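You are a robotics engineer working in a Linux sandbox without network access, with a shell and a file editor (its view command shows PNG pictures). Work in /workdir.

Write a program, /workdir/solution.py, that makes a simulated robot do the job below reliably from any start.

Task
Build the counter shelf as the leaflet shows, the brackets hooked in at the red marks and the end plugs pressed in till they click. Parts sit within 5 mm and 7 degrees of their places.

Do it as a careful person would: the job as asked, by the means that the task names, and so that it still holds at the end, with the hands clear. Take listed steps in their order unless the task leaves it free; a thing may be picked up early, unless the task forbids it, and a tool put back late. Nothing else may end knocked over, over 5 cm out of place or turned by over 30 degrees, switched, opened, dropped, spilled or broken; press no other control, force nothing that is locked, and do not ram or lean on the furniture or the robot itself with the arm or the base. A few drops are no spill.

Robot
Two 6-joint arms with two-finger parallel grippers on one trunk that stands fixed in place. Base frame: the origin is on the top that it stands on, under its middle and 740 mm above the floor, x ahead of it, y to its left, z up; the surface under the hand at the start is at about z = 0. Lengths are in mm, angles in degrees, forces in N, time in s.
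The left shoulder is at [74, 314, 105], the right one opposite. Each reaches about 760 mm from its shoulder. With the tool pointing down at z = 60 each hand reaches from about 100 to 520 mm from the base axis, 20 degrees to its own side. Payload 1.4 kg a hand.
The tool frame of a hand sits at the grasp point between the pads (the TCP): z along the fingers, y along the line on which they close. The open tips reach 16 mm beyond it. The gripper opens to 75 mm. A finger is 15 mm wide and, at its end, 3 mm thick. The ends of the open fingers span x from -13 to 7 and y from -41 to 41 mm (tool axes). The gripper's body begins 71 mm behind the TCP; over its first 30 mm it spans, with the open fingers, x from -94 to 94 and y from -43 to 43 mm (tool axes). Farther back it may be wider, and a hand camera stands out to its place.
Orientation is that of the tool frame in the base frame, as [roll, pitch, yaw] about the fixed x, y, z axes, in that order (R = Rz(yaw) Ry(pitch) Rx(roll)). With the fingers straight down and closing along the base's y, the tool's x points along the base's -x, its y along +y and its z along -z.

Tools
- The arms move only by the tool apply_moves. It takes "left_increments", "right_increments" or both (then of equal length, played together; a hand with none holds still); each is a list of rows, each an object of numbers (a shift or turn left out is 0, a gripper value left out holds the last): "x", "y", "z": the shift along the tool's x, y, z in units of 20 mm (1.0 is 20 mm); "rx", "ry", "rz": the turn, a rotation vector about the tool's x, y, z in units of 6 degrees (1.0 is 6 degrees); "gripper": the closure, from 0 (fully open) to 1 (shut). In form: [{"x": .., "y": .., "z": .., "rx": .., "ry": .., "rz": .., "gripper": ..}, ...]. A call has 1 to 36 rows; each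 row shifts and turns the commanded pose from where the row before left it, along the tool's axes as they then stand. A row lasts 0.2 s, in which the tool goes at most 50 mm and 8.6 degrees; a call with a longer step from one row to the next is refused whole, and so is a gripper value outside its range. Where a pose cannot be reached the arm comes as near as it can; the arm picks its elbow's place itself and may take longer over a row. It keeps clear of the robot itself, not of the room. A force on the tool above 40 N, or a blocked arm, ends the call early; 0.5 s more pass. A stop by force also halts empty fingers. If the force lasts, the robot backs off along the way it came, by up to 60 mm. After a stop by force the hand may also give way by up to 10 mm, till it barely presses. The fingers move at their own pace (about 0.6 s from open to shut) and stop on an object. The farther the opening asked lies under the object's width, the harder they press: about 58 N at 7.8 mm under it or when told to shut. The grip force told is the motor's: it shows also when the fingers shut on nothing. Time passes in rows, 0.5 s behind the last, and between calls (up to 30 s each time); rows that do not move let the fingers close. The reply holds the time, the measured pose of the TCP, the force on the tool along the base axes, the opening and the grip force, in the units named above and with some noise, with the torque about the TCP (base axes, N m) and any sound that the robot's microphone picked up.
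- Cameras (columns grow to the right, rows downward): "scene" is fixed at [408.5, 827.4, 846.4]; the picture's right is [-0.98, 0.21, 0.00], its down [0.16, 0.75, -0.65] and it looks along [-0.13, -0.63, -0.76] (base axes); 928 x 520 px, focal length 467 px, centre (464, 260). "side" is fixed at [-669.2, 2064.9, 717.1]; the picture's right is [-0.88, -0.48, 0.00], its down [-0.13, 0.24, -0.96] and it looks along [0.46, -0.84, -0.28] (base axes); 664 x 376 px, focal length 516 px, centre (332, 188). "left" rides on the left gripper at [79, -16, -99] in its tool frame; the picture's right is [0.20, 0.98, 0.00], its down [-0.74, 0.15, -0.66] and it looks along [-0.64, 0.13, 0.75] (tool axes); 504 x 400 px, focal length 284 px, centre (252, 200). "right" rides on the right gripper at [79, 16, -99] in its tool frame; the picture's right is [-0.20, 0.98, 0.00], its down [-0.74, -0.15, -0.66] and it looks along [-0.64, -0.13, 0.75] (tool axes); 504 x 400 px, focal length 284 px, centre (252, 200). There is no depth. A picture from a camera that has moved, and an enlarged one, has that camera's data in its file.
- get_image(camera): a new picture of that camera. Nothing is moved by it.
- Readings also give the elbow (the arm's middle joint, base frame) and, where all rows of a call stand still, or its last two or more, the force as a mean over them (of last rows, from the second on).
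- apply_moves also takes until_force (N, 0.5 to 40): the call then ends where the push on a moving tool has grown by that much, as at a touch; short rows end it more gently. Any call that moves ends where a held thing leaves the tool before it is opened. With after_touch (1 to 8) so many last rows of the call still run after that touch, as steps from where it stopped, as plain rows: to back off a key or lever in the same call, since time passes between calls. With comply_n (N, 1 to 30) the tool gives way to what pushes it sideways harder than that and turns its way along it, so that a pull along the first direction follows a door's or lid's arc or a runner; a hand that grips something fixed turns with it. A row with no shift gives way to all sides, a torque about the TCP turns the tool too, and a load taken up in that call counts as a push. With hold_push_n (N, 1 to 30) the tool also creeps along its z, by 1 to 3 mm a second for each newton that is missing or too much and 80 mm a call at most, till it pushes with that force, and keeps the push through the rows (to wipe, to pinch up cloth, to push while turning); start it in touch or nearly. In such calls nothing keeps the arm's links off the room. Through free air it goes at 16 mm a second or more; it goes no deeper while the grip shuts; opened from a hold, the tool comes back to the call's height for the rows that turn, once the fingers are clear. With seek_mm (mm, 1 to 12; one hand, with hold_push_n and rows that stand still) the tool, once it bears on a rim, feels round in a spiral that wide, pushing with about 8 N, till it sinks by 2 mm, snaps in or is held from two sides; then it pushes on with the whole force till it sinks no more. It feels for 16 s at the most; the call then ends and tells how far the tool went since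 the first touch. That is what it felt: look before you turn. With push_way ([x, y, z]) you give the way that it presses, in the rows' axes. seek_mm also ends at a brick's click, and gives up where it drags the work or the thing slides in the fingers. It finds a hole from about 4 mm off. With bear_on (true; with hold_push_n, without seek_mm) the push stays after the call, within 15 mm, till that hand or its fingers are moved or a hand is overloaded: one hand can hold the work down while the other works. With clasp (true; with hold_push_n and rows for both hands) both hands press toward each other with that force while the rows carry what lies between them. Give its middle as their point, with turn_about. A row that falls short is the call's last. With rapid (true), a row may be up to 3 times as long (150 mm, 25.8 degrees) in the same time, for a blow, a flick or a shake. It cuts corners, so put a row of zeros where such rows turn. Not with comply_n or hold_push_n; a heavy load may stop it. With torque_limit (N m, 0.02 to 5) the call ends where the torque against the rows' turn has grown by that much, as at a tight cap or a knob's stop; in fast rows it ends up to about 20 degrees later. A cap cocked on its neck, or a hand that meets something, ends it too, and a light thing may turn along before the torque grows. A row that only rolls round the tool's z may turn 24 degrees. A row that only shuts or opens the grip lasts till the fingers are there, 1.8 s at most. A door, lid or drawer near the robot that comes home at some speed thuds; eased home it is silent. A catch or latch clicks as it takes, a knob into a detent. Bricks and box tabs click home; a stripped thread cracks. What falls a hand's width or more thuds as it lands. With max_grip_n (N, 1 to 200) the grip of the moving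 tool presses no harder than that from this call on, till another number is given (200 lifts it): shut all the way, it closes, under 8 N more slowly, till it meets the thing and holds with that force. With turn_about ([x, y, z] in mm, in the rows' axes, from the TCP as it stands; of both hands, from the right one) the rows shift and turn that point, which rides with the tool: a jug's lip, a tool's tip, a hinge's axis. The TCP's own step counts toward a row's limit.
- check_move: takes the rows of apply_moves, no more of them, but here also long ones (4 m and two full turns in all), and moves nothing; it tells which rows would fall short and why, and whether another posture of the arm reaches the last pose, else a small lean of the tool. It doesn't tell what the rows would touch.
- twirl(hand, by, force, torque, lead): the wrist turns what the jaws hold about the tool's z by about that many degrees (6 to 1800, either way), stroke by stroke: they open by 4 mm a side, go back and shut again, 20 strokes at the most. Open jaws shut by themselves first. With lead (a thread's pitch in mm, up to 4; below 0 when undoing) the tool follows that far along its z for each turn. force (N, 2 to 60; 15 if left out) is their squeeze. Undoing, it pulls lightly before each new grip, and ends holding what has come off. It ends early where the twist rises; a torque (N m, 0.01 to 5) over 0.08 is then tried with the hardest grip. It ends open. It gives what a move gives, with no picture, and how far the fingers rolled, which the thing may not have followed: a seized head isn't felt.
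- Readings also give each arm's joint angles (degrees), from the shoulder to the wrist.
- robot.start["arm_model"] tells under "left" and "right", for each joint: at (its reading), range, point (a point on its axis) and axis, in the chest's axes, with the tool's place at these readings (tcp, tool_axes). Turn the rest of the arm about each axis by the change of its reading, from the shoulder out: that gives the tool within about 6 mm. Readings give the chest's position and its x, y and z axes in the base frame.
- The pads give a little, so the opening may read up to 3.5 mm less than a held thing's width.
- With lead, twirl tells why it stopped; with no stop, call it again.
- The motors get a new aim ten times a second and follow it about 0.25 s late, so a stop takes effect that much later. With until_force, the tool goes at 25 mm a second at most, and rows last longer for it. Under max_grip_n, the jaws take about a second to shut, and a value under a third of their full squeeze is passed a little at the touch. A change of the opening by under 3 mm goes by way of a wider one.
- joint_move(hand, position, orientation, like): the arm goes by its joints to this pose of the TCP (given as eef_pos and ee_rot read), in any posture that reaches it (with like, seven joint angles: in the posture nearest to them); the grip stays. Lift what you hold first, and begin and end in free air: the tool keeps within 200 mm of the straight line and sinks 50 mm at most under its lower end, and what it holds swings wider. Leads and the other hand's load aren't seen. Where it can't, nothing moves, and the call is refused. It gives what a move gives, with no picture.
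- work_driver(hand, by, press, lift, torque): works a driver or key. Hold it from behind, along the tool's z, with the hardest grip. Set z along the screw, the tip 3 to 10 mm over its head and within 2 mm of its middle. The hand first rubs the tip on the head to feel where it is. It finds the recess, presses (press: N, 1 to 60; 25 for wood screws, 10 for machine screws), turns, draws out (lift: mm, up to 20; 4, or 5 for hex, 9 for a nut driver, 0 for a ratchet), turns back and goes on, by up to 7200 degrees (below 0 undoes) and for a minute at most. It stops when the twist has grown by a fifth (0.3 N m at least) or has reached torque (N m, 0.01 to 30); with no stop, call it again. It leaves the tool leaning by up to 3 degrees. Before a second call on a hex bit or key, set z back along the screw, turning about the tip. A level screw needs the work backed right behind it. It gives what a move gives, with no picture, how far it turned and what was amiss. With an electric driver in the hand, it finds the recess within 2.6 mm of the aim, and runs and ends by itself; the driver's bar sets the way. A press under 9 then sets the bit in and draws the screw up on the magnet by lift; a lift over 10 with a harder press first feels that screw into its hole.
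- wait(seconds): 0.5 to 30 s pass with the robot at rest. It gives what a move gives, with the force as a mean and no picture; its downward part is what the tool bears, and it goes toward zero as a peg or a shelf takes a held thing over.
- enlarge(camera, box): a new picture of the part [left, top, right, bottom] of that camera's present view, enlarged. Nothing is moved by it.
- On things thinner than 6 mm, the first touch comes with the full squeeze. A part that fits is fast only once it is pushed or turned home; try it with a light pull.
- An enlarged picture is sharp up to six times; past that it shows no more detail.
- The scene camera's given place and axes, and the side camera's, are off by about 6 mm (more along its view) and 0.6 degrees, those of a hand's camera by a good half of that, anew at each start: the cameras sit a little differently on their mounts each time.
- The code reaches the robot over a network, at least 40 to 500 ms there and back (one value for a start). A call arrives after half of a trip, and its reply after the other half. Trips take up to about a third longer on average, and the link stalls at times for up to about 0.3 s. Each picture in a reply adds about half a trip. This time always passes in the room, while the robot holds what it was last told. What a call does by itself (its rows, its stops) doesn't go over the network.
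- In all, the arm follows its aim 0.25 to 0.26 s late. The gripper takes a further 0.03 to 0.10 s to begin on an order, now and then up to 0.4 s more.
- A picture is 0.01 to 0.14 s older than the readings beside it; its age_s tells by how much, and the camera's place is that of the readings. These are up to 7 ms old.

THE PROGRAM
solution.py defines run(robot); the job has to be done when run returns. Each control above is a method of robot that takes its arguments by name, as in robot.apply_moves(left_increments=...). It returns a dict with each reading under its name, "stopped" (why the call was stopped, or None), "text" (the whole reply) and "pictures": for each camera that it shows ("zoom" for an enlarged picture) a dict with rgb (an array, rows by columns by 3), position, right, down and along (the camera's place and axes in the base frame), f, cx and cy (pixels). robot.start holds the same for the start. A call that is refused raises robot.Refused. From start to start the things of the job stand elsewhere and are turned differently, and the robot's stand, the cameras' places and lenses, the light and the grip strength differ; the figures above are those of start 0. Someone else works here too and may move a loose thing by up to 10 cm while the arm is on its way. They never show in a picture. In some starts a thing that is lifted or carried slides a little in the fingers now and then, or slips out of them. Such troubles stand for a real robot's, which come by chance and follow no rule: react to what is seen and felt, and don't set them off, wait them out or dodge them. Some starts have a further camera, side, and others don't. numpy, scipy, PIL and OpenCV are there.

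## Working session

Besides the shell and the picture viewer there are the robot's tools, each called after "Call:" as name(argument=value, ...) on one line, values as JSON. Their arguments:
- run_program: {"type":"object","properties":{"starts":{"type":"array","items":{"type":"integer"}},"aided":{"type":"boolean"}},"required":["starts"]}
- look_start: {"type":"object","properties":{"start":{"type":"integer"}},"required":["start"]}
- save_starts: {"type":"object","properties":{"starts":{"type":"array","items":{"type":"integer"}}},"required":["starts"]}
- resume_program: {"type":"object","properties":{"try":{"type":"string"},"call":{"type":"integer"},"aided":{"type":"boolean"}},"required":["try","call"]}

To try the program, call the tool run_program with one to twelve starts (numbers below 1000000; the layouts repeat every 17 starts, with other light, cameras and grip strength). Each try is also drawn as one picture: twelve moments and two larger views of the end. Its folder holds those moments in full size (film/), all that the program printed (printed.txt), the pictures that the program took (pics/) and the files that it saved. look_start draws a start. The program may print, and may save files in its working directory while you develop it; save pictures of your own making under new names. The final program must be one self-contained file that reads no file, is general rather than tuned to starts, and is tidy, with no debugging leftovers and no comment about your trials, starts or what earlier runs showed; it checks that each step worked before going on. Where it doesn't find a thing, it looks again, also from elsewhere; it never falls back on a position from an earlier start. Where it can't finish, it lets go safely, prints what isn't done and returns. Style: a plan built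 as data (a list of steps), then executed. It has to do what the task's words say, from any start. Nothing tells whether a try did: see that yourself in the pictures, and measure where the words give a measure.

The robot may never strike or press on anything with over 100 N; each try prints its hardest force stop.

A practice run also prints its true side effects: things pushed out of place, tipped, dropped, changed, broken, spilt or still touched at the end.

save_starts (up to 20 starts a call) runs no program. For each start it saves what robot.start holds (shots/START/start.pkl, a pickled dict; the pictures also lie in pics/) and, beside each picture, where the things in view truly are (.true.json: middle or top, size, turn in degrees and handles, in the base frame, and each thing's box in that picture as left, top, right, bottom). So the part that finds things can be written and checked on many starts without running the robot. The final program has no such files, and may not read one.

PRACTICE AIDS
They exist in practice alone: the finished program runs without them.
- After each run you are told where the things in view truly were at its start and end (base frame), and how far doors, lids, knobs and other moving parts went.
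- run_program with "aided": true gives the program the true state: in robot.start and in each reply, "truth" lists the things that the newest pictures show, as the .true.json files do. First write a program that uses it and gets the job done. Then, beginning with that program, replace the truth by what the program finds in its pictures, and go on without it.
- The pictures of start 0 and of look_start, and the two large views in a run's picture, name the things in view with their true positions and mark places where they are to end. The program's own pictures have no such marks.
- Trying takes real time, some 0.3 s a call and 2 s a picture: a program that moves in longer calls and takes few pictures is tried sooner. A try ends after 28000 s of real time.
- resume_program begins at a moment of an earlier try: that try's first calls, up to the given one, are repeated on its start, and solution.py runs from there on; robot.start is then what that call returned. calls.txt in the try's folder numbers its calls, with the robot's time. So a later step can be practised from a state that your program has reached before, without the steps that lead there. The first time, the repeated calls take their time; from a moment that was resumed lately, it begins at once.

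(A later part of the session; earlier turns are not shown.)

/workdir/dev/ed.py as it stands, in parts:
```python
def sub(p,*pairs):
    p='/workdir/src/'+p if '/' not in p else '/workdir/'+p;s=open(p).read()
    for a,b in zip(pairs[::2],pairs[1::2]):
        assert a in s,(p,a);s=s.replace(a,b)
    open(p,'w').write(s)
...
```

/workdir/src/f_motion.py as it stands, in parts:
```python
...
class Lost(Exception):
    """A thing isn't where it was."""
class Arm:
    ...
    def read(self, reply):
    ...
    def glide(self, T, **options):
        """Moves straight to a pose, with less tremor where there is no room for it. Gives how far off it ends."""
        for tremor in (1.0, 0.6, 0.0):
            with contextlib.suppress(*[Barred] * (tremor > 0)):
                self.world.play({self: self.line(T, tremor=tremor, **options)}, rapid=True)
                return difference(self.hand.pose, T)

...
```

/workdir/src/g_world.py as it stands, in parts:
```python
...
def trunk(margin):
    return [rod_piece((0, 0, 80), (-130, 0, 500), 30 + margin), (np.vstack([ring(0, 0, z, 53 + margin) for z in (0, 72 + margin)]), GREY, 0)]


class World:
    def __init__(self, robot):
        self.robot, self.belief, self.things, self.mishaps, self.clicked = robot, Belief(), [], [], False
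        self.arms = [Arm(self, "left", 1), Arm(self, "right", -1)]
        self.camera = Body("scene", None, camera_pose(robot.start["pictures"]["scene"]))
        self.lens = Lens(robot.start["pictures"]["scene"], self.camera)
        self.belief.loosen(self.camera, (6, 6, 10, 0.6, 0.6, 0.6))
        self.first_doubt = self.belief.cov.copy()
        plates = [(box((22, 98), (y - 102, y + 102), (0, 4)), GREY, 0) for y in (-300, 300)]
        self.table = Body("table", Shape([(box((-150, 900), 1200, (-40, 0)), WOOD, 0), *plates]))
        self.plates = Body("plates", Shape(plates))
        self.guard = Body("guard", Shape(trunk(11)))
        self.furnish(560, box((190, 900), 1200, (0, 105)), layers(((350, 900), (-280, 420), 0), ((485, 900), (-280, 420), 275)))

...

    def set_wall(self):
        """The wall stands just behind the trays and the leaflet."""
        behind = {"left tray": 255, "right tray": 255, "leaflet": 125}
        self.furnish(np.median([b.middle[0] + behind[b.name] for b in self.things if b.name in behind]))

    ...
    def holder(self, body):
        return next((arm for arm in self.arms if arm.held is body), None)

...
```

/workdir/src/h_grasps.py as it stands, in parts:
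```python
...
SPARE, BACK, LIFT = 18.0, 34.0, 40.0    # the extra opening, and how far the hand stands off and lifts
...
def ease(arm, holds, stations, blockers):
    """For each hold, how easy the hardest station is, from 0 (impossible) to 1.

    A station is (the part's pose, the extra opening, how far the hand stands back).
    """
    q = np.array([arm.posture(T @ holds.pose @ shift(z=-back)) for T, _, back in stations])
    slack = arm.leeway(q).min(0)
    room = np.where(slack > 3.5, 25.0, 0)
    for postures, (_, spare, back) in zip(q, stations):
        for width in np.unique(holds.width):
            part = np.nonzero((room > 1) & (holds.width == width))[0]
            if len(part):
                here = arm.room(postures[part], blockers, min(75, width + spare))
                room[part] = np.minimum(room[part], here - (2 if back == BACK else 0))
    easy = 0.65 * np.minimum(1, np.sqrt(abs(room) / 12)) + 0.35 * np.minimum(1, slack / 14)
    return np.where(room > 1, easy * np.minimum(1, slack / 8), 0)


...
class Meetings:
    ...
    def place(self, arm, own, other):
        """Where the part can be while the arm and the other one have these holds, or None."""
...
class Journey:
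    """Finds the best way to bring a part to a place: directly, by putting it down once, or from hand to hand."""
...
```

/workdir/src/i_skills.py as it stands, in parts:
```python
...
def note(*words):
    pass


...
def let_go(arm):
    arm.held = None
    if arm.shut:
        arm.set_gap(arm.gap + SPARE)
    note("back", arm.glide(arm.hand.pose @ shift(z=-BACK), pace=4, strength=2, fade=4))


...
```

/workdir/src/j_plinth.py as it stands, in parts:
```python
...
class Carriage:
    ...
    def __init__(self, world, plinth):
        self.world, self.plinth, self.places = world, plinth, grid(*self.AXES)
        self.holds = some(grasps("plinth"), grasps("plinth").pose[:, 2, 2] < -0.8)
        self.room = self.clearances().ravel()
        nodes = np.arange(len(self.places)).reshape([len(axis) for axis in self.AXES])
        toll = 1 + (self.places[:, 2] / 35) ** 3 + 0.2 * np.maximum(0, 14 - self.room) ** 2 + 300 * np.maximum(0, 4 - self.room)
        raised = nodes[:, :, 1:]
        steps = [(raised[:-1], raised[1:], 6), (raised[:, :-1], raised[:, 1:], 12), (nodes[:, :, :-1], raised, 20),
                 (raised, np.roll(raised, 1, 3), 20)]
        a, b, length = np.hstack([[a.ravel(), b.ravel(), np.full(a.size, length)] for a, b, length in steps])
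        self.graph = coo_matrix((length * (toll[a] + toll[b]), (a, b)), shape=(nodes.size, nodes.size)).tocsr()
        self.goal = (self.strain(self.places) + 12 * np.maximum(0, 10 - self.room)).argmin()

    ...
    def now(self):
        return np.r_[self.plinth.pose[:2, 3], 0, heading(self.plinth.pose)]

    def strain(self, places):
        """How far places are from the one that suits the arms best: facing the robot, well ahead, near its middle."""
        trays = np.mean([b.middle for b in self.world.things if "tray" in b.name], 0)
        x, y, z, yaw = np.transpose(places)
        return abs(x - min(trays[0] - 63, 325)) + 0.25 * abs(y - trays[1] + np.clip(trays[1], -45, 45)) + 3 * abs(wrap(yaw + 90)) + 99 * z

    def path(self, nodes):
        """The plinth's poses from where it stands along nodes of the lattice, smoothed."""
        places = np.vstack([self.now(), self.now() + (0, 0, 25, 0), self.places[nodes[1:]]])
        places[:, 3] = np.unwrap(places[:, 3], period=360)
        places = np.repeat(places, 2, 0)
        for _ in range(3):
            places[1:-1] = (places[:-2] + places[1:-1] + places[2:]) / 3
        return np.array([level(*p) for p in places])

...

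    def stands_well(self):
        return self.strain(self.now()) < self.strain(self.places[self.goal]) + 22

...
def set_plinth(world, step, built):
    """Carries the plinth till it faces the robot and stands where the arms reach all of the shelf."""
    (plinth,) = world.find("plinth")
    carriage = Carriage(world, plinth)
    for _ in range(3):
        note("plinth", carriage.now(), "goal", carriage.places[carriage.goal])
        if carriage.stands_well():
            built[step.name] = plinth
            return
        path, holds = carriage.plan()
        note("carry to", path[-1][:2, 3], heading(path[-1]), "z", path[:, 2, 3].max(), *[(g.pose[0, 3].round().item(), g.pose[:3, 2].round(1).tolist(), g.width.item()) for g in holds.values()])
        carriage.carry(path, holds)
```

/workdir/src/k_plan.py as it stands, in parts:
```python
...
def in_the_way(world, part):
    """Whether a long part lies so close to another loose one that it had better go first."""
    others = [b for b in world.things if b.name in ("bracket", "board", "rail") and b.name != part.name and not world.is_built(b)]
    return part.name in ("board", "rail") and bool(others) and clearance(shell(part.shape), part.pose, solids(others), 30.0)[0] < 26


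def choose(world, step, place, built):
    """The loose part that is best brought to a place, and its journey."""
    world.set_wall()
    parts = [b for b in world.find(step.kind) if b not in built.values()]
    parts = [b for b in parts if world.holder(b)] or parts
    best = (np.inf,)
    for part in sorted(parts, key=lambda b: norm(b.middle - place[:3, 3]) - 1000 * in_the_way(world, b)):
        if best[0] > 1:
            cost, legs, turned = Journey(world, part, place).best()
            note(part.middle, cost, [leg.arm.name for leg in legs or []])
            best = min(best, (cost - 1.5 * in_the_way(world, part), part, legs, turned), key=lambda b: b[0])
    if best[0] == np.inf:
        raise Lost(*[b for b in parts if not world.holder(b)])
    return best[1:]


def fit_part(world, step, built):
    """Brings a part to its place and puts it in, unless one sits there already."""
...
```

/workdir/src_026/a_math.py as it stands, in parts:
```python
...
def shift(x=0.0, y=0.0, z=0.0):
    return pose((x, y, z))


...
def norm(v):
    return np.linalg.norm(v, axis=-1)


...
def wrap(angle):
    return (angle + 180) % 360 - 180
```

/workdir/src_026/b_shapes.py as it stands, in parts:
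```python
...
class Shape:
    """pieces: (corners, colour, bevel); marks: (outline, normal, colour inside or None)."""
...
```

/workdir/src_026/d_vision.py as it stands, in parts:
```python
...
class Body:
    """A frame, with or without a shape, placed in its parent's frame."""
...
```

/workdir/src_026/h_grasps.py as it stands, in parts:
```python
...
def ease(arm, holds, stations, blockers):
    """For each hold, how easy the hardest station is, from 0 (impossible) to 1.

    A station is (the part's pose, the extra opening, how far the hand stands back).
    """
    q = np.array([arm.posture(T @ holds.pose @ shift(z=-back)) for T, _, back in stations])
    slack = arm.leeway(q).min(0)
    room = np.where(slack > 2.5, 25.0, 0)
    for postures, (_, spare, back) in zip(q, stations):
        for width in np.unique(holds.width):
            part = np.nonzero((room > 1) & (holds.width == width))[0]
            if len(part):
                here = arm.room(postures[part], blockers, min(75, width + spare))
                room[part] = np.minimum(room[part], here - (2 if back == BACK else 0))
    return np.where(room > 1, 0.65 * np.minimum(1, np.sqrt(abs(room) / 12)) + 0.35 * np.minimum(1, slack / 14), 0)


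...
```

```bash
cd /workdir; cat > /tmp/e9.py <<'E'
exec(open('/workdir/dev/ed.py').read())
sub('h_grasps.py','slack > 3.5','slack > 2.5')
sub('g_world.py','''        self.guard = Body("guard", Shape(trunk(11)))
''','''        self.set_guard(11)
''','''    def set_wall(''','''    def set_guard(self, margin):
        """The robot wants some room round its trunk."""
        self.guard = Body("guard", Shape(trunk(margin)))

    def set_wall(''')
sub('k_plan.py','''    best = (np.inf,)
    for part in sorted(parts, key=lambda b: norm(b.middle - place[:3, 3]) - 1000 * in_the_way(world, b)):
        if best[0] > 1:
            cost, legs, turned = Journey(world, part, place).best()
            note(part.middle, cost, [leg.arm.name for leg in legs or []])
            best = min(best, (cost - 1.5 * in_the_way(world, part), part, legs, turned), key=lambda b: b[0])
    if best[0] == np.inf:
        raise Lost(*[b for b in parts if not world.holder(b)])
    return best[1:]
''','''    best = (np.inf,)
    for margin in (11, 5, 0):
        world.set_guard(margin)
        for part in sorted(parts, key=lambda b: norm(b.middle - place[:3, 3]) - 1000 * in_the_way(world, b)):
            if best[0] > 1:
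                cost, legs, turned = Journey(world, part, place).best()
                note(part.middle, cost, [leg.arm.name for leg in legs or []])
                best = min(best, (cost - 1.5 * in_the_way(world, part), part, legs, turned), key=lambda b: b[0])
        if best[0] < np.inf:
            return best[1:]
    raise Lost(*[b for b in parts if not world.holder(b)])
''')
sub('i_skills.py','''    note("back", arm.glide(arm.hand.pose @ shift(z=-BACK), pace=4, strength=2, fade=4))
''','''    for back in (BACK, BACK - 7, BACK - 14):
        with contextlib.suppress(Barred):
            note("back", back, arm.glide(arm.hand.pose @ shift(z=-back), pace=4, strength=2, fade=4))
            break
''')
sub('j_plinth.py','12 * np.maximum(0, 10 - self.room)).argmin()','12 * np.maximum(0, 7 - self.room)).argmin()',
'''        return abs(x - min(trays[0] - 63, 325)) + 0.25 * abs(y - trays[1] + np.clip(trays[1], -45, 45)) + 3 * abs(wrap(yaw + 90)) + 99 * z''',
'''        ahead = abs(x - min(trays[0] - 60, 325)) + 1.5 * np.maximum(0, 272 - x)
        return ahead + 0.25 * abs(y - trays[1] + np.clip(trays[1], -45, 45)) + 3 * abs(wrap(yaw + 90)) + 99 * z''',
'''    def stands_well(self):
        return self.strain(self.now()) < self.strain(self.places[self.goal]) + 22''','''    def stands_well(self, carries):
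        return self.strain(self.now()) < self.strain(self.places[self.goal]) + 22 + 8 * max(0, carries - 1)''',
'''    for _ in range(3):
        note("plinth"''','''    for carries in range(6):
        note("plinth"''','carriage.stands_well()','carriage.stands_well(carries)')
E
python3 /tmp/e9.py; export OMP_NUM_THREADS=1; python3 dev/fk2.py 10 & python3 dev/fk2.py 15; wait; for n in 10 15; do grep -h "FAILED\|Error\|why\|END\|=====.* [1-9]$\| plinth \[" /tmp/start$n/log.txt | cut -c1-200 | head -12; grep -A4 "lower board 0" /tmp/start$n/log.txt | cut -c1-150; done
```

```text
The shelf is built.
time 1543.4000000000028
The shelf is built.
time 1636.4000000000021
   16 c12 plinth [233.0 -22.0 0.0 -96.0] goal [272.0 0.0 0.0 -90.0]
   91 c56 plinth [268.9 1.6 0.0 -89.5] goal [272.0 0.0 0.0 -90.0]
 1543 c1168 END cpu 43.36 MB 255
  540 c391 ===== lower board 0
  540 c391 [331.0 389.0 56.0] inf []
  540 c391 [331.0 -450.0 56.0] 3.83 ['right', 'left', 'right']
  540 c391 leg right [-1.0 -39.9 4.6] [0.2 1.0 0.0] [-1.0 0.2 0.0] 9.20 0.83 18.00 0.00
  544 c394     mv r 12 lag [0.0 -0.2 0.6 -0.1 0.0 0.0] F [-0.2 -0.6 0.0]
   16 c12 plinth [190.0 -20.0 0.0 75.0] goal [272.0 0.0 0.0 -90.0]
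   96 c57 plinth [164.9 -116.0 0.0 17.9] goal [272.0 0.0 0.0 -90.0]
  197 c106 plinth [268.2 -1.3 0.0 -90.8] goal [272.0 0.0 0.0 -90.0]
 1087 c755 FAILED no free way for the left arm
 1087 c755    why Failed [''] ['fit_part', 'park', 'go', 'route']
 1636 c1166 END cpu 65.42 MB 259
  566 c379 ===== lower board 0
  566 c379 [331.0 390.0 56.0] 3.72 ['left', 'right', 'left']
  566 c379 [328.0 -453.0 56.0] 3.61 ['right', 'left', 'right']
  566 c379 leg right [-2.1 -29.6 4.6] [0.3 0.9 0.0] [-0.9 0.3 0.0] 9.20 0.85 18.00 0.00
  570 c382     mv r 11 lag [-0.0 -0.2 0.5 -0.0 -0.0 -0.0] F [0.2 -0.3 -0.2]
```

Call:
run_program(starts=[102,105,106,110,112,113,114,116,117])

```text
start 102: the program ran to its end; ended at 1396 s after 933 calls; force stops 0; side effects: none; picture: runs/030_start102/film.png
truly, at the start (base frame, mm): shelf plinth middle [273.0, 176.0, 35.0], turned -91.0 degrees; slotted upright middle [381.0, 430.0, 28.0], turned -90.0 degrees; hook bracket middle [313.0, 483.0, 35.0], turned -90.0 degrees; hook bracket middle [468.0, 483.0, 35.0], turned -90.0 degrees; shelf board middle [381.0, 589.0, 56.0], turned -180.0 degrees; front rail middle [344.0, 556.0, 14.0], turned -177.0 degrees; slotted upright middle [378.0, -95.0, 28.0], turned -89.0 degrees; hook bracket middle [310.0, -148.0, 35.0], turned -89.0 degrees; hook bracket middle [465.0, -147.0, 35.0], turned -89.0 degrees; shelf board middle [377.0, -254.0, 56.0], turned 0.0 degrees; front rail middle [399.0, -197.0, 24.0], turned 1.0 degrees; end plug middle [115.0, 515.0, 12.0], turned -132.0 degrees; end plug middle [81.0, -97.0, 12.0], turned 3.0 degrees; shelf parts tray middle [379.0, -173.0, 21.0], turned -89.0 degrees; shelf parts tray middle [381.0, 508.0, 21.0], turned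 -90.0 degrees; teal t-shirt middle [161.0, -569.0, 44.0], its own corners (two of the hem, then the upper outer ends) [[173.0, -638.0, 1.0], [169.0, -428.0, 9.0], [222.0, -515.0, 1.0], [212.0, -554.0, 1.0]], the middle of its top edge [234.0, -499.0, 1.0], 14% lying open
truly, at the end (base frame, mm): shelf plinth middle [327.0, 117.0, 35.0], turned -91.0 degrees; slotted upright middle [379.0, -4.0, 158.0], turned -91.0 degrees; hook bracket middle [325.0, 238.0, 98.0], turned -91.0 degrees; hook bracket middle [323.0, 237.0, 226.0], turned -91.0 degrees; shelf board middle [322.0, 116.0, 120.0], turned -91.0 degrees; front rail middle [279.0, 117.0, 260.0], turned 89.0 degrees; slotted upright middle [382.0, 236.0, 158.0], turned -91.0 degrees; hook bracket middle [321.0, -4.0, 98.0], turned -91.0 degrees; hook bracket middle [319.0, -3.0, 226.0], turned -91.0 degrees; shelf board middle [317.0, 115.0, 247.0], turned -91.0 degrees; front rail middle [283.0, 117.0, 132.0], turned 89.0 degrees; end plug middle [380.0, 236.0, 300.0], turned 89.0 degrees; end plug middle [377.0, -4.0, 300.0], turned -91.0 degrees; teal t-shirt middle [161.0, -569.0, 44.0], its own corners (two of the hem, then the upper outer ends) [[173.0, -638.0, 1.0], [169.0, -428.0, 9.0], [222.0, -515.0, 1.0], [212.0, -554.0, 1.0]], the middle of its top edge [234.0, -499.0, 1.0], 14% lying open; shelf parts tray middle [379.0, 497.0, 21.0], turned -92.0 degrees
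The shelf is built.

start 105: the program ran to its end; ended at 1336 s after 1015 calls; force stops 0; side effects: none; picture: runs/030_start105/film.png
truly, at the start (base frame, mm): shelf plinth middle [303.0, 22.0, 35.0], turned -93.0 degrees; slotted upright middle [381.0, 280.0, 28.0], turned -90.0 degrees; hook bracket middle [313.0, 333.0, 35.0], turned -90.0 degrees; hook bracket middle [468.0, 333.0, 35.0], turned -90.0 degrees; shelf board middle [381.0, 440.0, 56.0], turned -180.0 degrees; front rail middle [401.0, 383.0, 24.0], turned 0.0 degrees; slotted upright middle [386.0, -245.0, 28.0], turned -92.0 degrees; hook bracket middle [316.0, -296.0, 35.0], turned -92.0 degrees; hook bracket middle [449.0, -288.0, 32.0], turned 82.0 degrees; shelf board middle [380.0, -405.0, 56.0], turned -2.0 degrees; front rail middle [354.0, -467.0, 6.0], turned 171.0 degrees; end plug middle [246.0, 387.0, 20.0], turned -90.0 degrees; end plug middle [276.0, -335.0, 20.0], turned -22.0 degrees; shelf parts tray middle [383.0, -323.0, 21.0], turned -92.0 degrees; shelf parts tray middle [381.0, 358.0, 21.0], turned -90.0 degrees; counter shelf leaflet middle [511.0, 20.0, 133.0], turned -90.0 degrees
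truly, at the end (base frame, mm): shelf plinth middle [320.0, -3.0, 35.0], turned -90.0 degrees; slotted upright middle [372.0, 117.0, 158.0], turned -90.0 degrees; hook bracket middle [314.0, 116.0, 98.0], turned -90.0 degrees; hook bracket middle [312.0, 117.0, 226.0], turned -90.0 degrees; shelf board middle [310.0, -3.0, 247.0], turned -90.0 degrees; front rail middle [274.0, -6.0, 132.0], turned -90.0 degrees; slotted upright middle [374.0, -123.0, 158.0], turned -90.0 degrees; hook bracket middle [316.0, -124.0, 98.0], turned -90.0 degrees; hook bracket middle [314.0, -122.0, 226.0], turned -90.0 degrees; shelf board middle [313.0, -5.0, 119.0], turned -89.0 degrees; front rail middle [273.0, -3.0, 260.0], turned 90.0 degrees; end plug middle [370.0, 117.0, 300.0], turned -90.0 degrees; end plug middle [372.0, -123.0, 300.0], turned 91.0 degrees; shelf parts tray middle [381.0, 358.0, 21.0], turned -90.0 degrees; shelf parts tray middle [383.0, -324.0, 21.0], turned -92.0 degrees
The shelf is built.

start 106: the program ran to its end; ended at 1702 s after 1136 calls; force stops 0; side effects: none; picture: runs/030_start106/film.png
truly, at the start (base frame, mm): shelf plinth middle [274.0, 193.0, 35.0], turned -103.0 degrees; slotted upright middle [381.0, 430.0, 28.0], turned -90.0 degrees; hook bracket middle [313.0, 483.0, 35.0], turned -90.0 degrees; hook bracket middle [468.0, 483.0, 35.0], turned -90.0 degrees; shelf board middle [381.0, 590.0, 56.0], turned -180.0 degrees; front rail middle [401.0, 533.0, 24.0], turned 0.0 degrees; slotted upright middle [385.0, -108.0, 28.0], turned -91.0 degrees; hook bracket middle [317.0, -160.0, 35.0], turned -91.0 degrees; hook bracket middle [472.0, -161.0, 35.0], turned -91.0 degrees; shelf board middle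 [384.0, -267.0, 56.0], turned -1.0 degrees; front rail middle [404.0, -211.0, 24.0], turned -1.0 degrees; end plug middle [286.0, 638.0, 12.0], turned -104.0 degrees; end plug middle [140.0, -259.0, 12.0], turned -69.0 degrees; shelf parts tray middle [385.0, -186.0, 21.0], turned -91.0 degrees; shelf parts tray middle [381.0, 508.0, 21.0], turned -90.0 degrees; teal t-shirt middle [161.0, -569.0, 44.0], its own corners (two of the hem, then the upper outer ends) [[173.0, -638.0, 1.0], [169.0, -428.0, 9.0], [222.0, -515.0, 1.0], [212.0, -554.0, 1.0]], the middle of its top edge [234.0, -499.0, 1.0], 14% lying open
truly, at the end (base frame, mm): shelf plinth middle [327.0, 121.0, 35.0], turned -90.0 degrees; slotted upright middle [381.0, 2.0, 158.0], turned -90.0 degrees; hook bracket middle [323.0, 243.0, 98.0], turned -90.0 degrees; hook bracket middle [321.0, 242.0, 226.0], turned -90.0 degrees; shelf board middle [322.0, 120.0, 120.0], turned -90.0 degrees; front rail middle [280.0, 120.0, 260.0], turned -90.0 degrees; slotted upright middle [381.0, 242.0, 158.0], turned -90.0 degrees; hook bracket middle [323.0, 0.0, 98.0], turned -90.0 degrees; hook bracket middle [322.0, 1.0, 226.0], turned -90.0 degrees; shelf board middle [319.0, 120.0, 247.0], turned -90.0 degrees; front rail middle [283.0, 119.0, 132.0], turned 90.0 degrees; end plug middle [379.0, 241.0, 302.0], turned 89.0 degrees; end plug middle [140.0, -259.0, 12.0], turned -69.0 degrees; teal t-shirt middle [161.0, -569.0, 44.0], its own corners (two of the hem, then the upper outer ends) [[173.0, -638.0, 1.0], [169.0, -428.0, 9.0], [222.0, -515.0, 1.0], [212.0, -554.0, 1.0]], the middle of its top edge [234.0, -499.0, 1.0], 14% lying open; shelf parts tray middle [364.0, 503.0, 21.0], turned -100.0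 degrees; shelf parts tray middle [385.0, -186.0, 21.0], turned -91.0 degrees
Not done: right plug.

start 110: the program ran to its end; ended at 1299 s after 817 calls; force stops 0; side effects: none; picture: runs/030_start110/film.png
truly, at the start (base frame, mm): shelf plinth middle [280.0, 79.0, 35.0], turned -85.0 degrees; slotted upright middle [381.0, 330.0, 28.0], turned -90.0 degrees; hook bracket middle [346.0, 461.0, 21.0], turned 89.0 degrees; hook bracket middle [468.0, 383.0, 35.0], turned -90.0 degrees; shelf board middle [381.0, 490.0, 56.0], turned -180.0 degrees; front rail middle [441.0, 586.0, 6.0], turned 18.0 degrees; slotted upright middle [385.0, -203.0, 28.0], turned -99.0 degrees; hook bracket middle [309.0, -244.0, 35.0], turned -99.0 degrees; hook bracket middle [462.0, -269.0, 35.0], turned -99.0 degrees; shelf board middle [358.0, -360.0, 56.0], turned -9.0 degrees; front rail middle [387.0, -308.0, 24.0], turned -9.0 degrees; end plug middle [203.0, 539.0, 12.0], turned -135.0 degrees; end plug middle [264.0, -387.0, 14.0], turned 66.0 degrees; shelf parts tray middle [372.0, -280.0, 21.0], turned -99.0 degrees; shelf parts tray middle [381.0, 408.0, 21.0], turned -90.0 degrees; counter shelf leaflet middle [511.0, 70.0, 133.0], turned -90.0 degrees
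truly, at the end (base frame, mm): shelf plinth middle [324.0, 38.0, 35.0], turned -90.0 degrees; slotted upright middle [378.0, 158.0, 158.0], turned -90.0 degrees; hook bracket middle [318.0, 158.0, 226.0], turned -90.0 degrees; hook bracket middle [320.0, 158.0, 98.0], turned -90.0 degrees; shelf board middle [317.0, 39.0, 119.0], turned -90.0 degrees; front rail middle [441.0, 586.0, 6.0], turned 18.0 degrees; slotted upright middle [378.0, -82.0, 158.0], turned -90.0 degrees; hook bracket middle [320.0, -82.0, 98.0], turned -90.0 degrees; hook bracket middle [319.0, -82.0, 226.0], turned -90.0 degrees; shelf board middle [467.0, -517.0, 24.0], turned -84.0 degrees; front rail middle [278.0, 38.0, 132.0], turned 90.0 degrees; end plug middle [203.0, 539.0, 12.0], turned -135.0 degrees; end plug middle [264.0, -387.0, 14.0], turned 66.0 degrees; shelf parts tray middle [381.0, 408.0, 21.0], turned -90.0 degrees; shelf parts tray middle [372.0, -280.0, 21.0], turned -99.0 degrees; teal t-shirt middle [161.0, -669.0, 44.0], its own corners (two of the hem, then the upper outer ends) [[173.0, -738.0, 1.0], [169.0, -528.0, 9.0], [222.0, -615.0, 1.0], [212.0, -654.0, 1.0]], the middle of its top edge [234.0, -599.0, 1.0], 14% lying open
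Not done: upper board, upper rail, left plug, right plug.

start 112: the simulator could not run this start; take another

start 113: the program ran to its end; ended at 1717 s after 983 calls; force stops 0; side effects: none; picture: runs/030_start113/film.png
truly, at the start (base frame, mm): shelf plinth middle [239.0, 8.0, 35.0], turned 64.0 degrees; slotted upright middle [381.0, 280.0, 28.0], turned -90.0 degrees; hook bracket middle [313.0, 333.0, 35.0], turned -90.0 degrees; hook bracket middle [468.0, 333.0, 35.0], turned -90.0 degrees; shelf board middle [381.0, 440.0, 56.0], turned -180.0 degrees; front rail middle [441.0, 489.0, 6.0], turned 178.0 degrees; slotted upright middle [374.0, -272.0, 28.0], turned -96.0 degrees; hook bracket middle [301.0, -317.0, 35.0], turned -96.0 degrees; hook bracket middle [455.0, -334.0, 35.0], turned -96.0 degrees; shelf board middle [357.0, -430.0, 56.0], turned -6.0 degrees; front rail middle [421.0, -410.0, 19.0], turned 172.0 degrees; end plug middle [291.0, 552.0, 12.0], turned -94.0 degrees; end plug middle [265.0, -356.0, 20.0], turned -86.0 degrees; shelf parts tray middle [381.0, 358.0, 21.0], turned -90.0 degrees; shelf parts tray middle [366.0, -349.0, 21.0], turned -96.0 degrees; counter shelf leaflet middle [518.0, 7.0, 133.0], turned -88.0 degrees
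truly, at the end (base frame, mm): shelf plinth middle [315.0, 3.0, 35.0], turned -90.0 degrees; slotted upright middle [369.0, 123.0, 158.0], turned -90.0 degrees; hook bracket middle [311.0, 124.0, 98.0], turned -90.0 degrees; hook bracket middle [309.0, 123.0, 226.0], turned -90.0 degrees; shelf board middle [381.0, 439.0, 56.0], turned 180.0 degrees; front rail middle [269.0, 6.0, 132.0], turned 90.0 degrees; slotted upright middle [368.0, -117.0, 158.0], turned -90.0 degrees; hook bracket middle [310.0, -118.0, 98.0], turned -90.0 degrees; hook bracket middle [467.0, -227.0, 8.0], turned -98.0 degrees; shelf board middle [308.0, 5.0, 119.0], turned -90.0 degrees; front rail middle [421.0, -409.0, 19.0], turned 172.0 degrees; end plug middle [291.0, 552.0, 12.0], turned -94.0 degrees; end plug middle [265.0, -356.0, 20.0], turned -86.0 degrees; shelf parts tray middle [381.0, 358.0, 21.0], turned -90.0 degrees; shelf parts tray middle [366.0, -349.0, 21.0], turned -96.0 degrees
truly, parts that move: door lever turns from 0 (shut) to 40 (open) degrees: -0 at the start, -0 to -0 on the way, -0 at the end
Not done: upper right bracket, upper board, upper rail, left plug, right plug.

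start 114: the program ran to its end; ended at 1678 s after 1055 calls; force stops 0; side effects: cs plug is still touched; picture: runs/030_start114/film.png
truly, at the start (base frame, mm): shelf plinth middle [276.0, 101.0, 35.0], turned -92.0 degrees; slotted upright middle [391.0, 385.0, 28.0], turned -89.0 degrees; hook bracket middle [333.0, 331.0, 13.0], turned -94.0 degrees; hook bracket middle [477.0, 440.0, 35.0], turned -89.0 degrees; shelf board middle [388.0, 545.0, 56.0], turned -179.0 degrees; front rail middle [409.0, 489.0, 24.0], turned 1.0 degrees; slotted upright middle [381.0, -140.0, 28.0], turned -90.0 degrees; hook bracket middle [313.0, -193.0, 35.0], turned -90.0 degrees; hook bracket middle [468.0, -193.0, 35.0], turned -90.0 degrees; shelf board middle [381.0, -300.0, 56.0], turned 0.0 degrees; front rail middle [401.0, -243.0, 24.0], turned 0.0 degrees; end plug middle [249.0, 469.0, 20.0], turned -178.0 degrees; end plug middle [122.0, -237.0, 12.0], turned -5.0 degrees; shelf parts tray middle [381.0, -218.0, 21.0], turned -90.0 degrees; shelf parts tray middle [389.0, 463.0, 21.0], turned -89.0 degrees; teal t-shirt middle [161.0, -619.0, 44.0], its own corners (two of the hem, then the upper outer ends) [[173.0, -688.0, 1.0], [169.0, -478.0, 9.0], [222.0, -565.0, 1.0], [212.0, -604.0, 1.0]], the middle of its top edge [234.0, -549.0, 1.0], 14% lying open
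truly, at the end (base frame, mm): shelf plinth middle [321.0, 73.0, 35.0], turned -90.0 degrees; slotted upright middle [375.0, 193.0, 158.0], turned -90.0 degrees; hook bracket middle [315.0, 194.0, 226.0], turned -90.0 degrees; hook bracket middle [317.0, 194.0, 98.0], turned -90.0 degrees; shelf board middle [313.0, 73.0, 247.0], turned -90.0 degrees; front rail middle [274.0, 74.0, 260.0], turned -90.0 degrees; slotted upright middle [375.0, -47.0, 158.0], turned -90.0 degrees; hook bracket middle [317.0, -48.0, 98.0], turned -90.0 degrees; hook bracket middle [315.0, -47.0, 226.0], turned -90.0 degrees; shelf board middle [316.0, 72.0, 120.0], turned -90.0 degrees; front rail middle [277.0, 72.0, 132.0], turned 90.0 degrees; end plug middle [373.0, 193.0, 300.0], turned 89.0 degrees; end plug middle [357.0, -444.0, 53.0], turned -64.0 degrees; shelf parts tray middle [381.0, -218.0, 21.0], turned -90.0 degrees; teal t-shirt middle [161.0, -619.0, 44.0], its own corners (two of the hem, then the upper outer ends) [[173.0, -688.0, 1.0], [169.0, -478.0, 9.0], [222.0, -565.0, 1.0], [212.0, -604.0, 1.0]], the middle of its top edge [234.0, -549.0, 1.0], 14% lying open; shelf parts tray middle [389.0, 463.0, 21.0], turned -89.0 degrees
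Not done: right plug.

start 116: the program ran to its end; ended at 1570 s after 1045 calls; force stops 0; side effects: none; picture: runs/030_start116/film.png
truly, at the start (base frame, mm): shelf plinth middle [220.0, 30.0, 35.0], turned -74.0 degrees; slotted upright middle [383.0, 293.0, 28.0], turned -90.0 degrees; hook bracket middle [315.0, 346.0, 35.0], turned -90.0 degrees; hook bracket middle [470.0, 346.0, 35.0], turned -90.0 degrees; shelf board middle [382.0, 453.0, 56.0], turned -180.0 degrees; front rail middle [403.0, 396.0, 24.0], turned 0.0 degrees; slotted upright middle [381.0, -240.0, 28.0], turned -90.0 degrees; hook bracket middle [313.0, -293.0, 35.0], turned -90.0 degrees; hook bracket middle [468.0, -279.0, 36.0], turned 84.0 degrees; shelf board middle [381.0, -400.0, 56.0], turned 0.0 degrees; front rail middle [401.0, -343.0, 24.0], turned 0.0 degrees; end plug middle [170.0, 444.0, 12.0], turned -86.0 degrees; shelf parts tray middle [381.0, -318.0, 21.0], turned -90.0 degrees; shelf parts tray middle [383.0, 371.0, 21.0], turned -90.0 degrees; counter shelf leaflet middle [511.0, 20.0, 133.0], turned -90.0 degrees
truly, at the end (base frame, mm): shelf plinth middle [326.0, 0.0, 35.0], turned -90.0 degrees; slotted upright middle [379.0, 120.0, 158.0], turned -90.0 degrees; hook bracket middle [321.0, 121.0, 98.0], turned -90.0 degrees; hook bracket middle [320.0, -121.0, 226.0], turned -90.0 degrees; shelf board middle [317.0, -1.0, 119.0], turned -90.0 degrees; front rail middle [279.0, -1.0, 260.0], turned -90.0 degrees; slotted upright middle [380.0, -120.0, 158.0], turned -90.0 degrees; hook bracket middle [322.0, -121.0, 98.0], turned -90.0 degrees; hook bracket middle [319.0, 121.0, 226.0], turned -90.0 degrees; shelf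 board middle [318.0, -2.0, 247.0], turned -90.0 degrees; front rail middle [279.0, -3.0, 132.0], turned 90.0 degrees; end plug middle [377.0, 120.0, 302.0], turned -90.0 degrees; end plug middle [378.0, -120.0, 300.0], turned 90.0 degrees; shelf parts tray middle [383.0, 371.0, 21.0], turned -90.0 degrees; shelf parts tray middle [381.0, -318.0, 21.0], turned -90.0 degrees
The shelf is built.

start 117: the simulator could not run this start; take another
```

```bash
cd /workdir; ls runs | tail -20; wc -l src/*.py; cat solution.py
```

```text
025_start2
025_start5
025_start6
025_start8
026_start27
026_start34
026_start36
026_start37
026_start38
026_start40
026_start41
028_start7
029_start7
030_start102
030_start105
030_start106
030_start110
030_start113
030_start114
030_start116
   112 src/a_math.py
   109 src/b_shapes.py
   115 src/c_parts.py
   432 src/d_vision.py
   187 src/e_arm.py
   339 src/f_motion.py
   236 src/g_world.py
   463 src/g_xsurvey.py
   269 src/h_grasps.py
   319 src/i_skills.py
   166 src/j_plinth.py
   154 src/k_plan.py
  2901 total
exec(open('/workdir/dev/h.py').read())
prog.FAILURES=5
```

```bash
cd /workdir; cat dev/h.py; cat dev/lg.sh; cat dev/ed.py
```

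```text
# dev harness: builds prog from src, logs to log.txt, saves overlays and checkpoints
import os
os.environ['OMP_NUM_THREADS']='1'
import sys,json,pickle,time,glob,traceback,types
prog=types.ModuleType('prog');sys.modules['prog']=prog
for _f in sorted(glob.glob('/workdir/src/[a-y]_*.py')): exec(compile(open(_f).read(),_f,'exec'),prog.__dict__)
globals().update({k:v for k,v in prog.__dict__.items() if not k.startswith('__')})
cv2.setNumThreads(1)
_l=open('/workdir/dev/lib.py').read();exec(_l[_l.index('np.set_print'):])
START=int(os.getcwd().split('start')[-1]) if 'start' in os.getcwd() else 0
LOG=open('log.txt','a',buffering=1);TXT=open('text.txt','a',buffering=1);TRU=open('truth.txt','a',buffering=1);ST=dict(calls=0,clock=0,pic=0,cpu=time.process_time())
def fmt(w):
    if isinstance(w,(float,np.floating)): return f'{w:.2f}'
    if isinstance(w,np.ndarray): return '['+' '.join(f'{v:.1f}' for v in w.ravel())+']'
    return str(w)
def note(*w): print(f"{ST['clock']:5.0f} c{ST['calls']}",*map(fmt,w),file=LOG)
prog.note=note
class Proxy:
    def __init__(s,r): s.r=r;s.start=r.start;s.Refused=r.Refused;s.last=r.start
    def __getattr__(s,n):
        def f(**k):
            if ST['clock']>ST.get('cap',2300): raise TimeoutError('cap')
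            ST['calls']+=1;r=getattr(s.r,n)(**k);ST['clock']=r.get('clock',ST['clock']);s.last=r
            print(ST['calls'],n,r['text'].replace('\n',' | '),file=TXT)
            if 'out of reach' in r['text'] or (n=='check_move' and 'short' in r['text'] and not globals().get('re')): note('REACH',n,[l[:200] for l in r['text'].split('\n') if 'reach' in l or 'short' in l])
            if 'truth' in r: print(ST['calls'],json.dumps([(t['name'],t.get('centre'),t.get('yaw'),t.get('tilt')) for t in r['truth']]),file=TRU)
            if r.get('stopped'): note('STOPPED',n,r['stopped'])
            for ln in r['text'].split('\n'):
                if any(w in ln.lower() for w in('click','thud','sound','crack')): note('SOUND',ln[:150])
            return r
        return f
_fit=Belief.fit;SEEN=[]
def fit(self,view,bodies,*a,**k):
    o=_fit(self,view,bodies,*a,**k);SEEN.extend(o);return o
Belief.fit=fit
def overlay(view,outl,tag=''):
    ST['pic']+=1;im=draw(view,outl);os.makedirs('o',exist_ok=True)
    cv2.imwrite(f"o/{ST['pic']:03}r.jpg",view.rgb[:,:,::-1].astype(np.uint8),[1,96]);pickle.dump(dict(f=view.f,c=view.centre,C=view.camera.pose,b=[(o.body.name,o.body.pose) for o in outl]),open(f"o/{ST['pic']:03}.pkl",'wb'))
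    cv2.putText(im,f"{ST['pic']} {view.camera.name} {tag}",(4,14),0,.5,(255,255,0),1);cv2.imwrite(f"o/{ST['pic']:03}.jpg",im[:,:,::-1],[1,90])
_dig=World.digest
def digest(self,eye,view,wanted=(),*a,**k):
    SEEN.clear();t=time.process_time();seen=_dig(self,eye,view,wanted,*a,**k);overlay(view,SEEN)
    note(f"  pic{ST['pic']}",view.camera.name,f'{time.process_time()-t:.1f}s',' '.join(f"{'*' if o.body in wanted else ''}{o.body.name[:3]}{support([o]):.1f}" for o in SEEN),*['MISS '+b.name for b in wanted if b not in seen])
    return seen
World.digest=digest
_play=World.play;REC=[]
def play(self,aims,**k):
    try: _play(self,aims,**k)
    finally:
        for a,x in aims.items():
            REC.append((ST['calls'],a.name,a.held and a.held.name,bool(k.get('rapid')),x[-1],a.motors,a.force,a.held and a.held.local))
            note('    mv',a.name[0],len(x),'lag',a.motors-x[-1],'F',a.force)
World.play=play
NAMED={**{('S',k):v for k,v in SHAPES.items()},**{('F',k):v for k,v in FINGERS.items()},('P',0):PALM};IDS={id(v):k for k,v in NAMED.items()}
def save(name,*state):
    class P(pickle.Pickler):
        def persistent_id(s,o): return ('R',0) if isinstance(o,Proxy) else IDS.get(id(o))
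    P(open(f'ck_{name}.pkl','wb')).dump((dict(ST),state));note('CHECKPOINT',name,'cpu',time.process_time()-ST['cpu'])
def restore(path,robot):
    class U(pickle.Unpickler):
        def persistent_load(s,k): return robot if k==('R',0) else NAMED[k]
    st,state=U(open(path,'rb')).load();st.pop('cpu');ST.update(st);return state
_step=prog.do_step
def do_step(W,step,built):
    save(PLAN.index(step),W,built);return _step(W,step,built)
prog.do_step=do_step
_rec=prog.recover
def recover(W,*a,**k):
    e=sys.exc_info()[1]
    if e: note('   why',type(e).__name__,[getattr(x,'name','') for x in e.args],[f.name for f in traceback.extract_tb(e.__traceback__)][1:])
    return _rec(W,*a,**k)
prog.recover=recover
def compare(W):
    tb=truth_bodies(json.load(open(f'/workdir/shots/truth{START%17}.json')));out=[]
    for b in W.things:
        o=min([t for t in tb if t.name==b.name] or [b],key=lambda t:norm(t.middle-b.middle))
        out.append(f"{b.name[:3]}{norm(o.middle-b.middle):.0f}/{min(norm(rotvec(inv(o.pose@turn(z=a))@b.pose)) for a in (PARTS[b.name].turns if b.name in PARTS else (0,))):.0f}")
    note('COMPARE',*out)
_comp=Survey.complete
def complete(S,*a,**k):
    t=time.process_time();r=_comp(S,*a,**k);note('SURVEY rounds',S.round+1,'missing',S.missing(),'cpu',time.process_time()-t)
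    if not S.lost: compare(S.world)
    return r
Survey.complete=complete
def resume(robot,path):
    W,built=restore(path,robot)
    try: all(do_step(W,s,built) for s in PLAN if s.name not in built)
    finally: recover(W,clear=PARTS)
def main(robot): prog.run(robot)
def run(robot):
    try: main(Proxy(robot))
    except Exception: note(traceback.format_exc())
    import resource
    pickle.dump(REC,open('rec.pkl','wb'));note('END cpu',time.process_time()-ST['cpu'],'MB',resource.getrusage(0).ru_maxrss//1024)
#!/bin/bash
# lg.sh run [pattern-to-drop]
grep -v "^ *\(File\|\^\|~\)\|${2:-  pic\|  mv}" /workdir/runs/$1*/log.txt -h | cut -c1-${W:-200}
def sub(p,*pairs):
    p='/workdir/src/'+p if '/' not in p else '/workdir/'+p;s=open(p).read()
    for a,b in zip(pairs[::2],pairs[1::2]):
        assert a in s,(p,a);s=s.replace(a,b)
    open(p,'w').write(s)
def between(p,a,b,new):
    p='/workdir/src/'+p if '/' not in p else '/workdir/'+p;s=open(p).read();i=s.index(a);j=s.index(b,i) if b else len(s)
    open(p,'w').write(s[:i]+new+s[j:])
```

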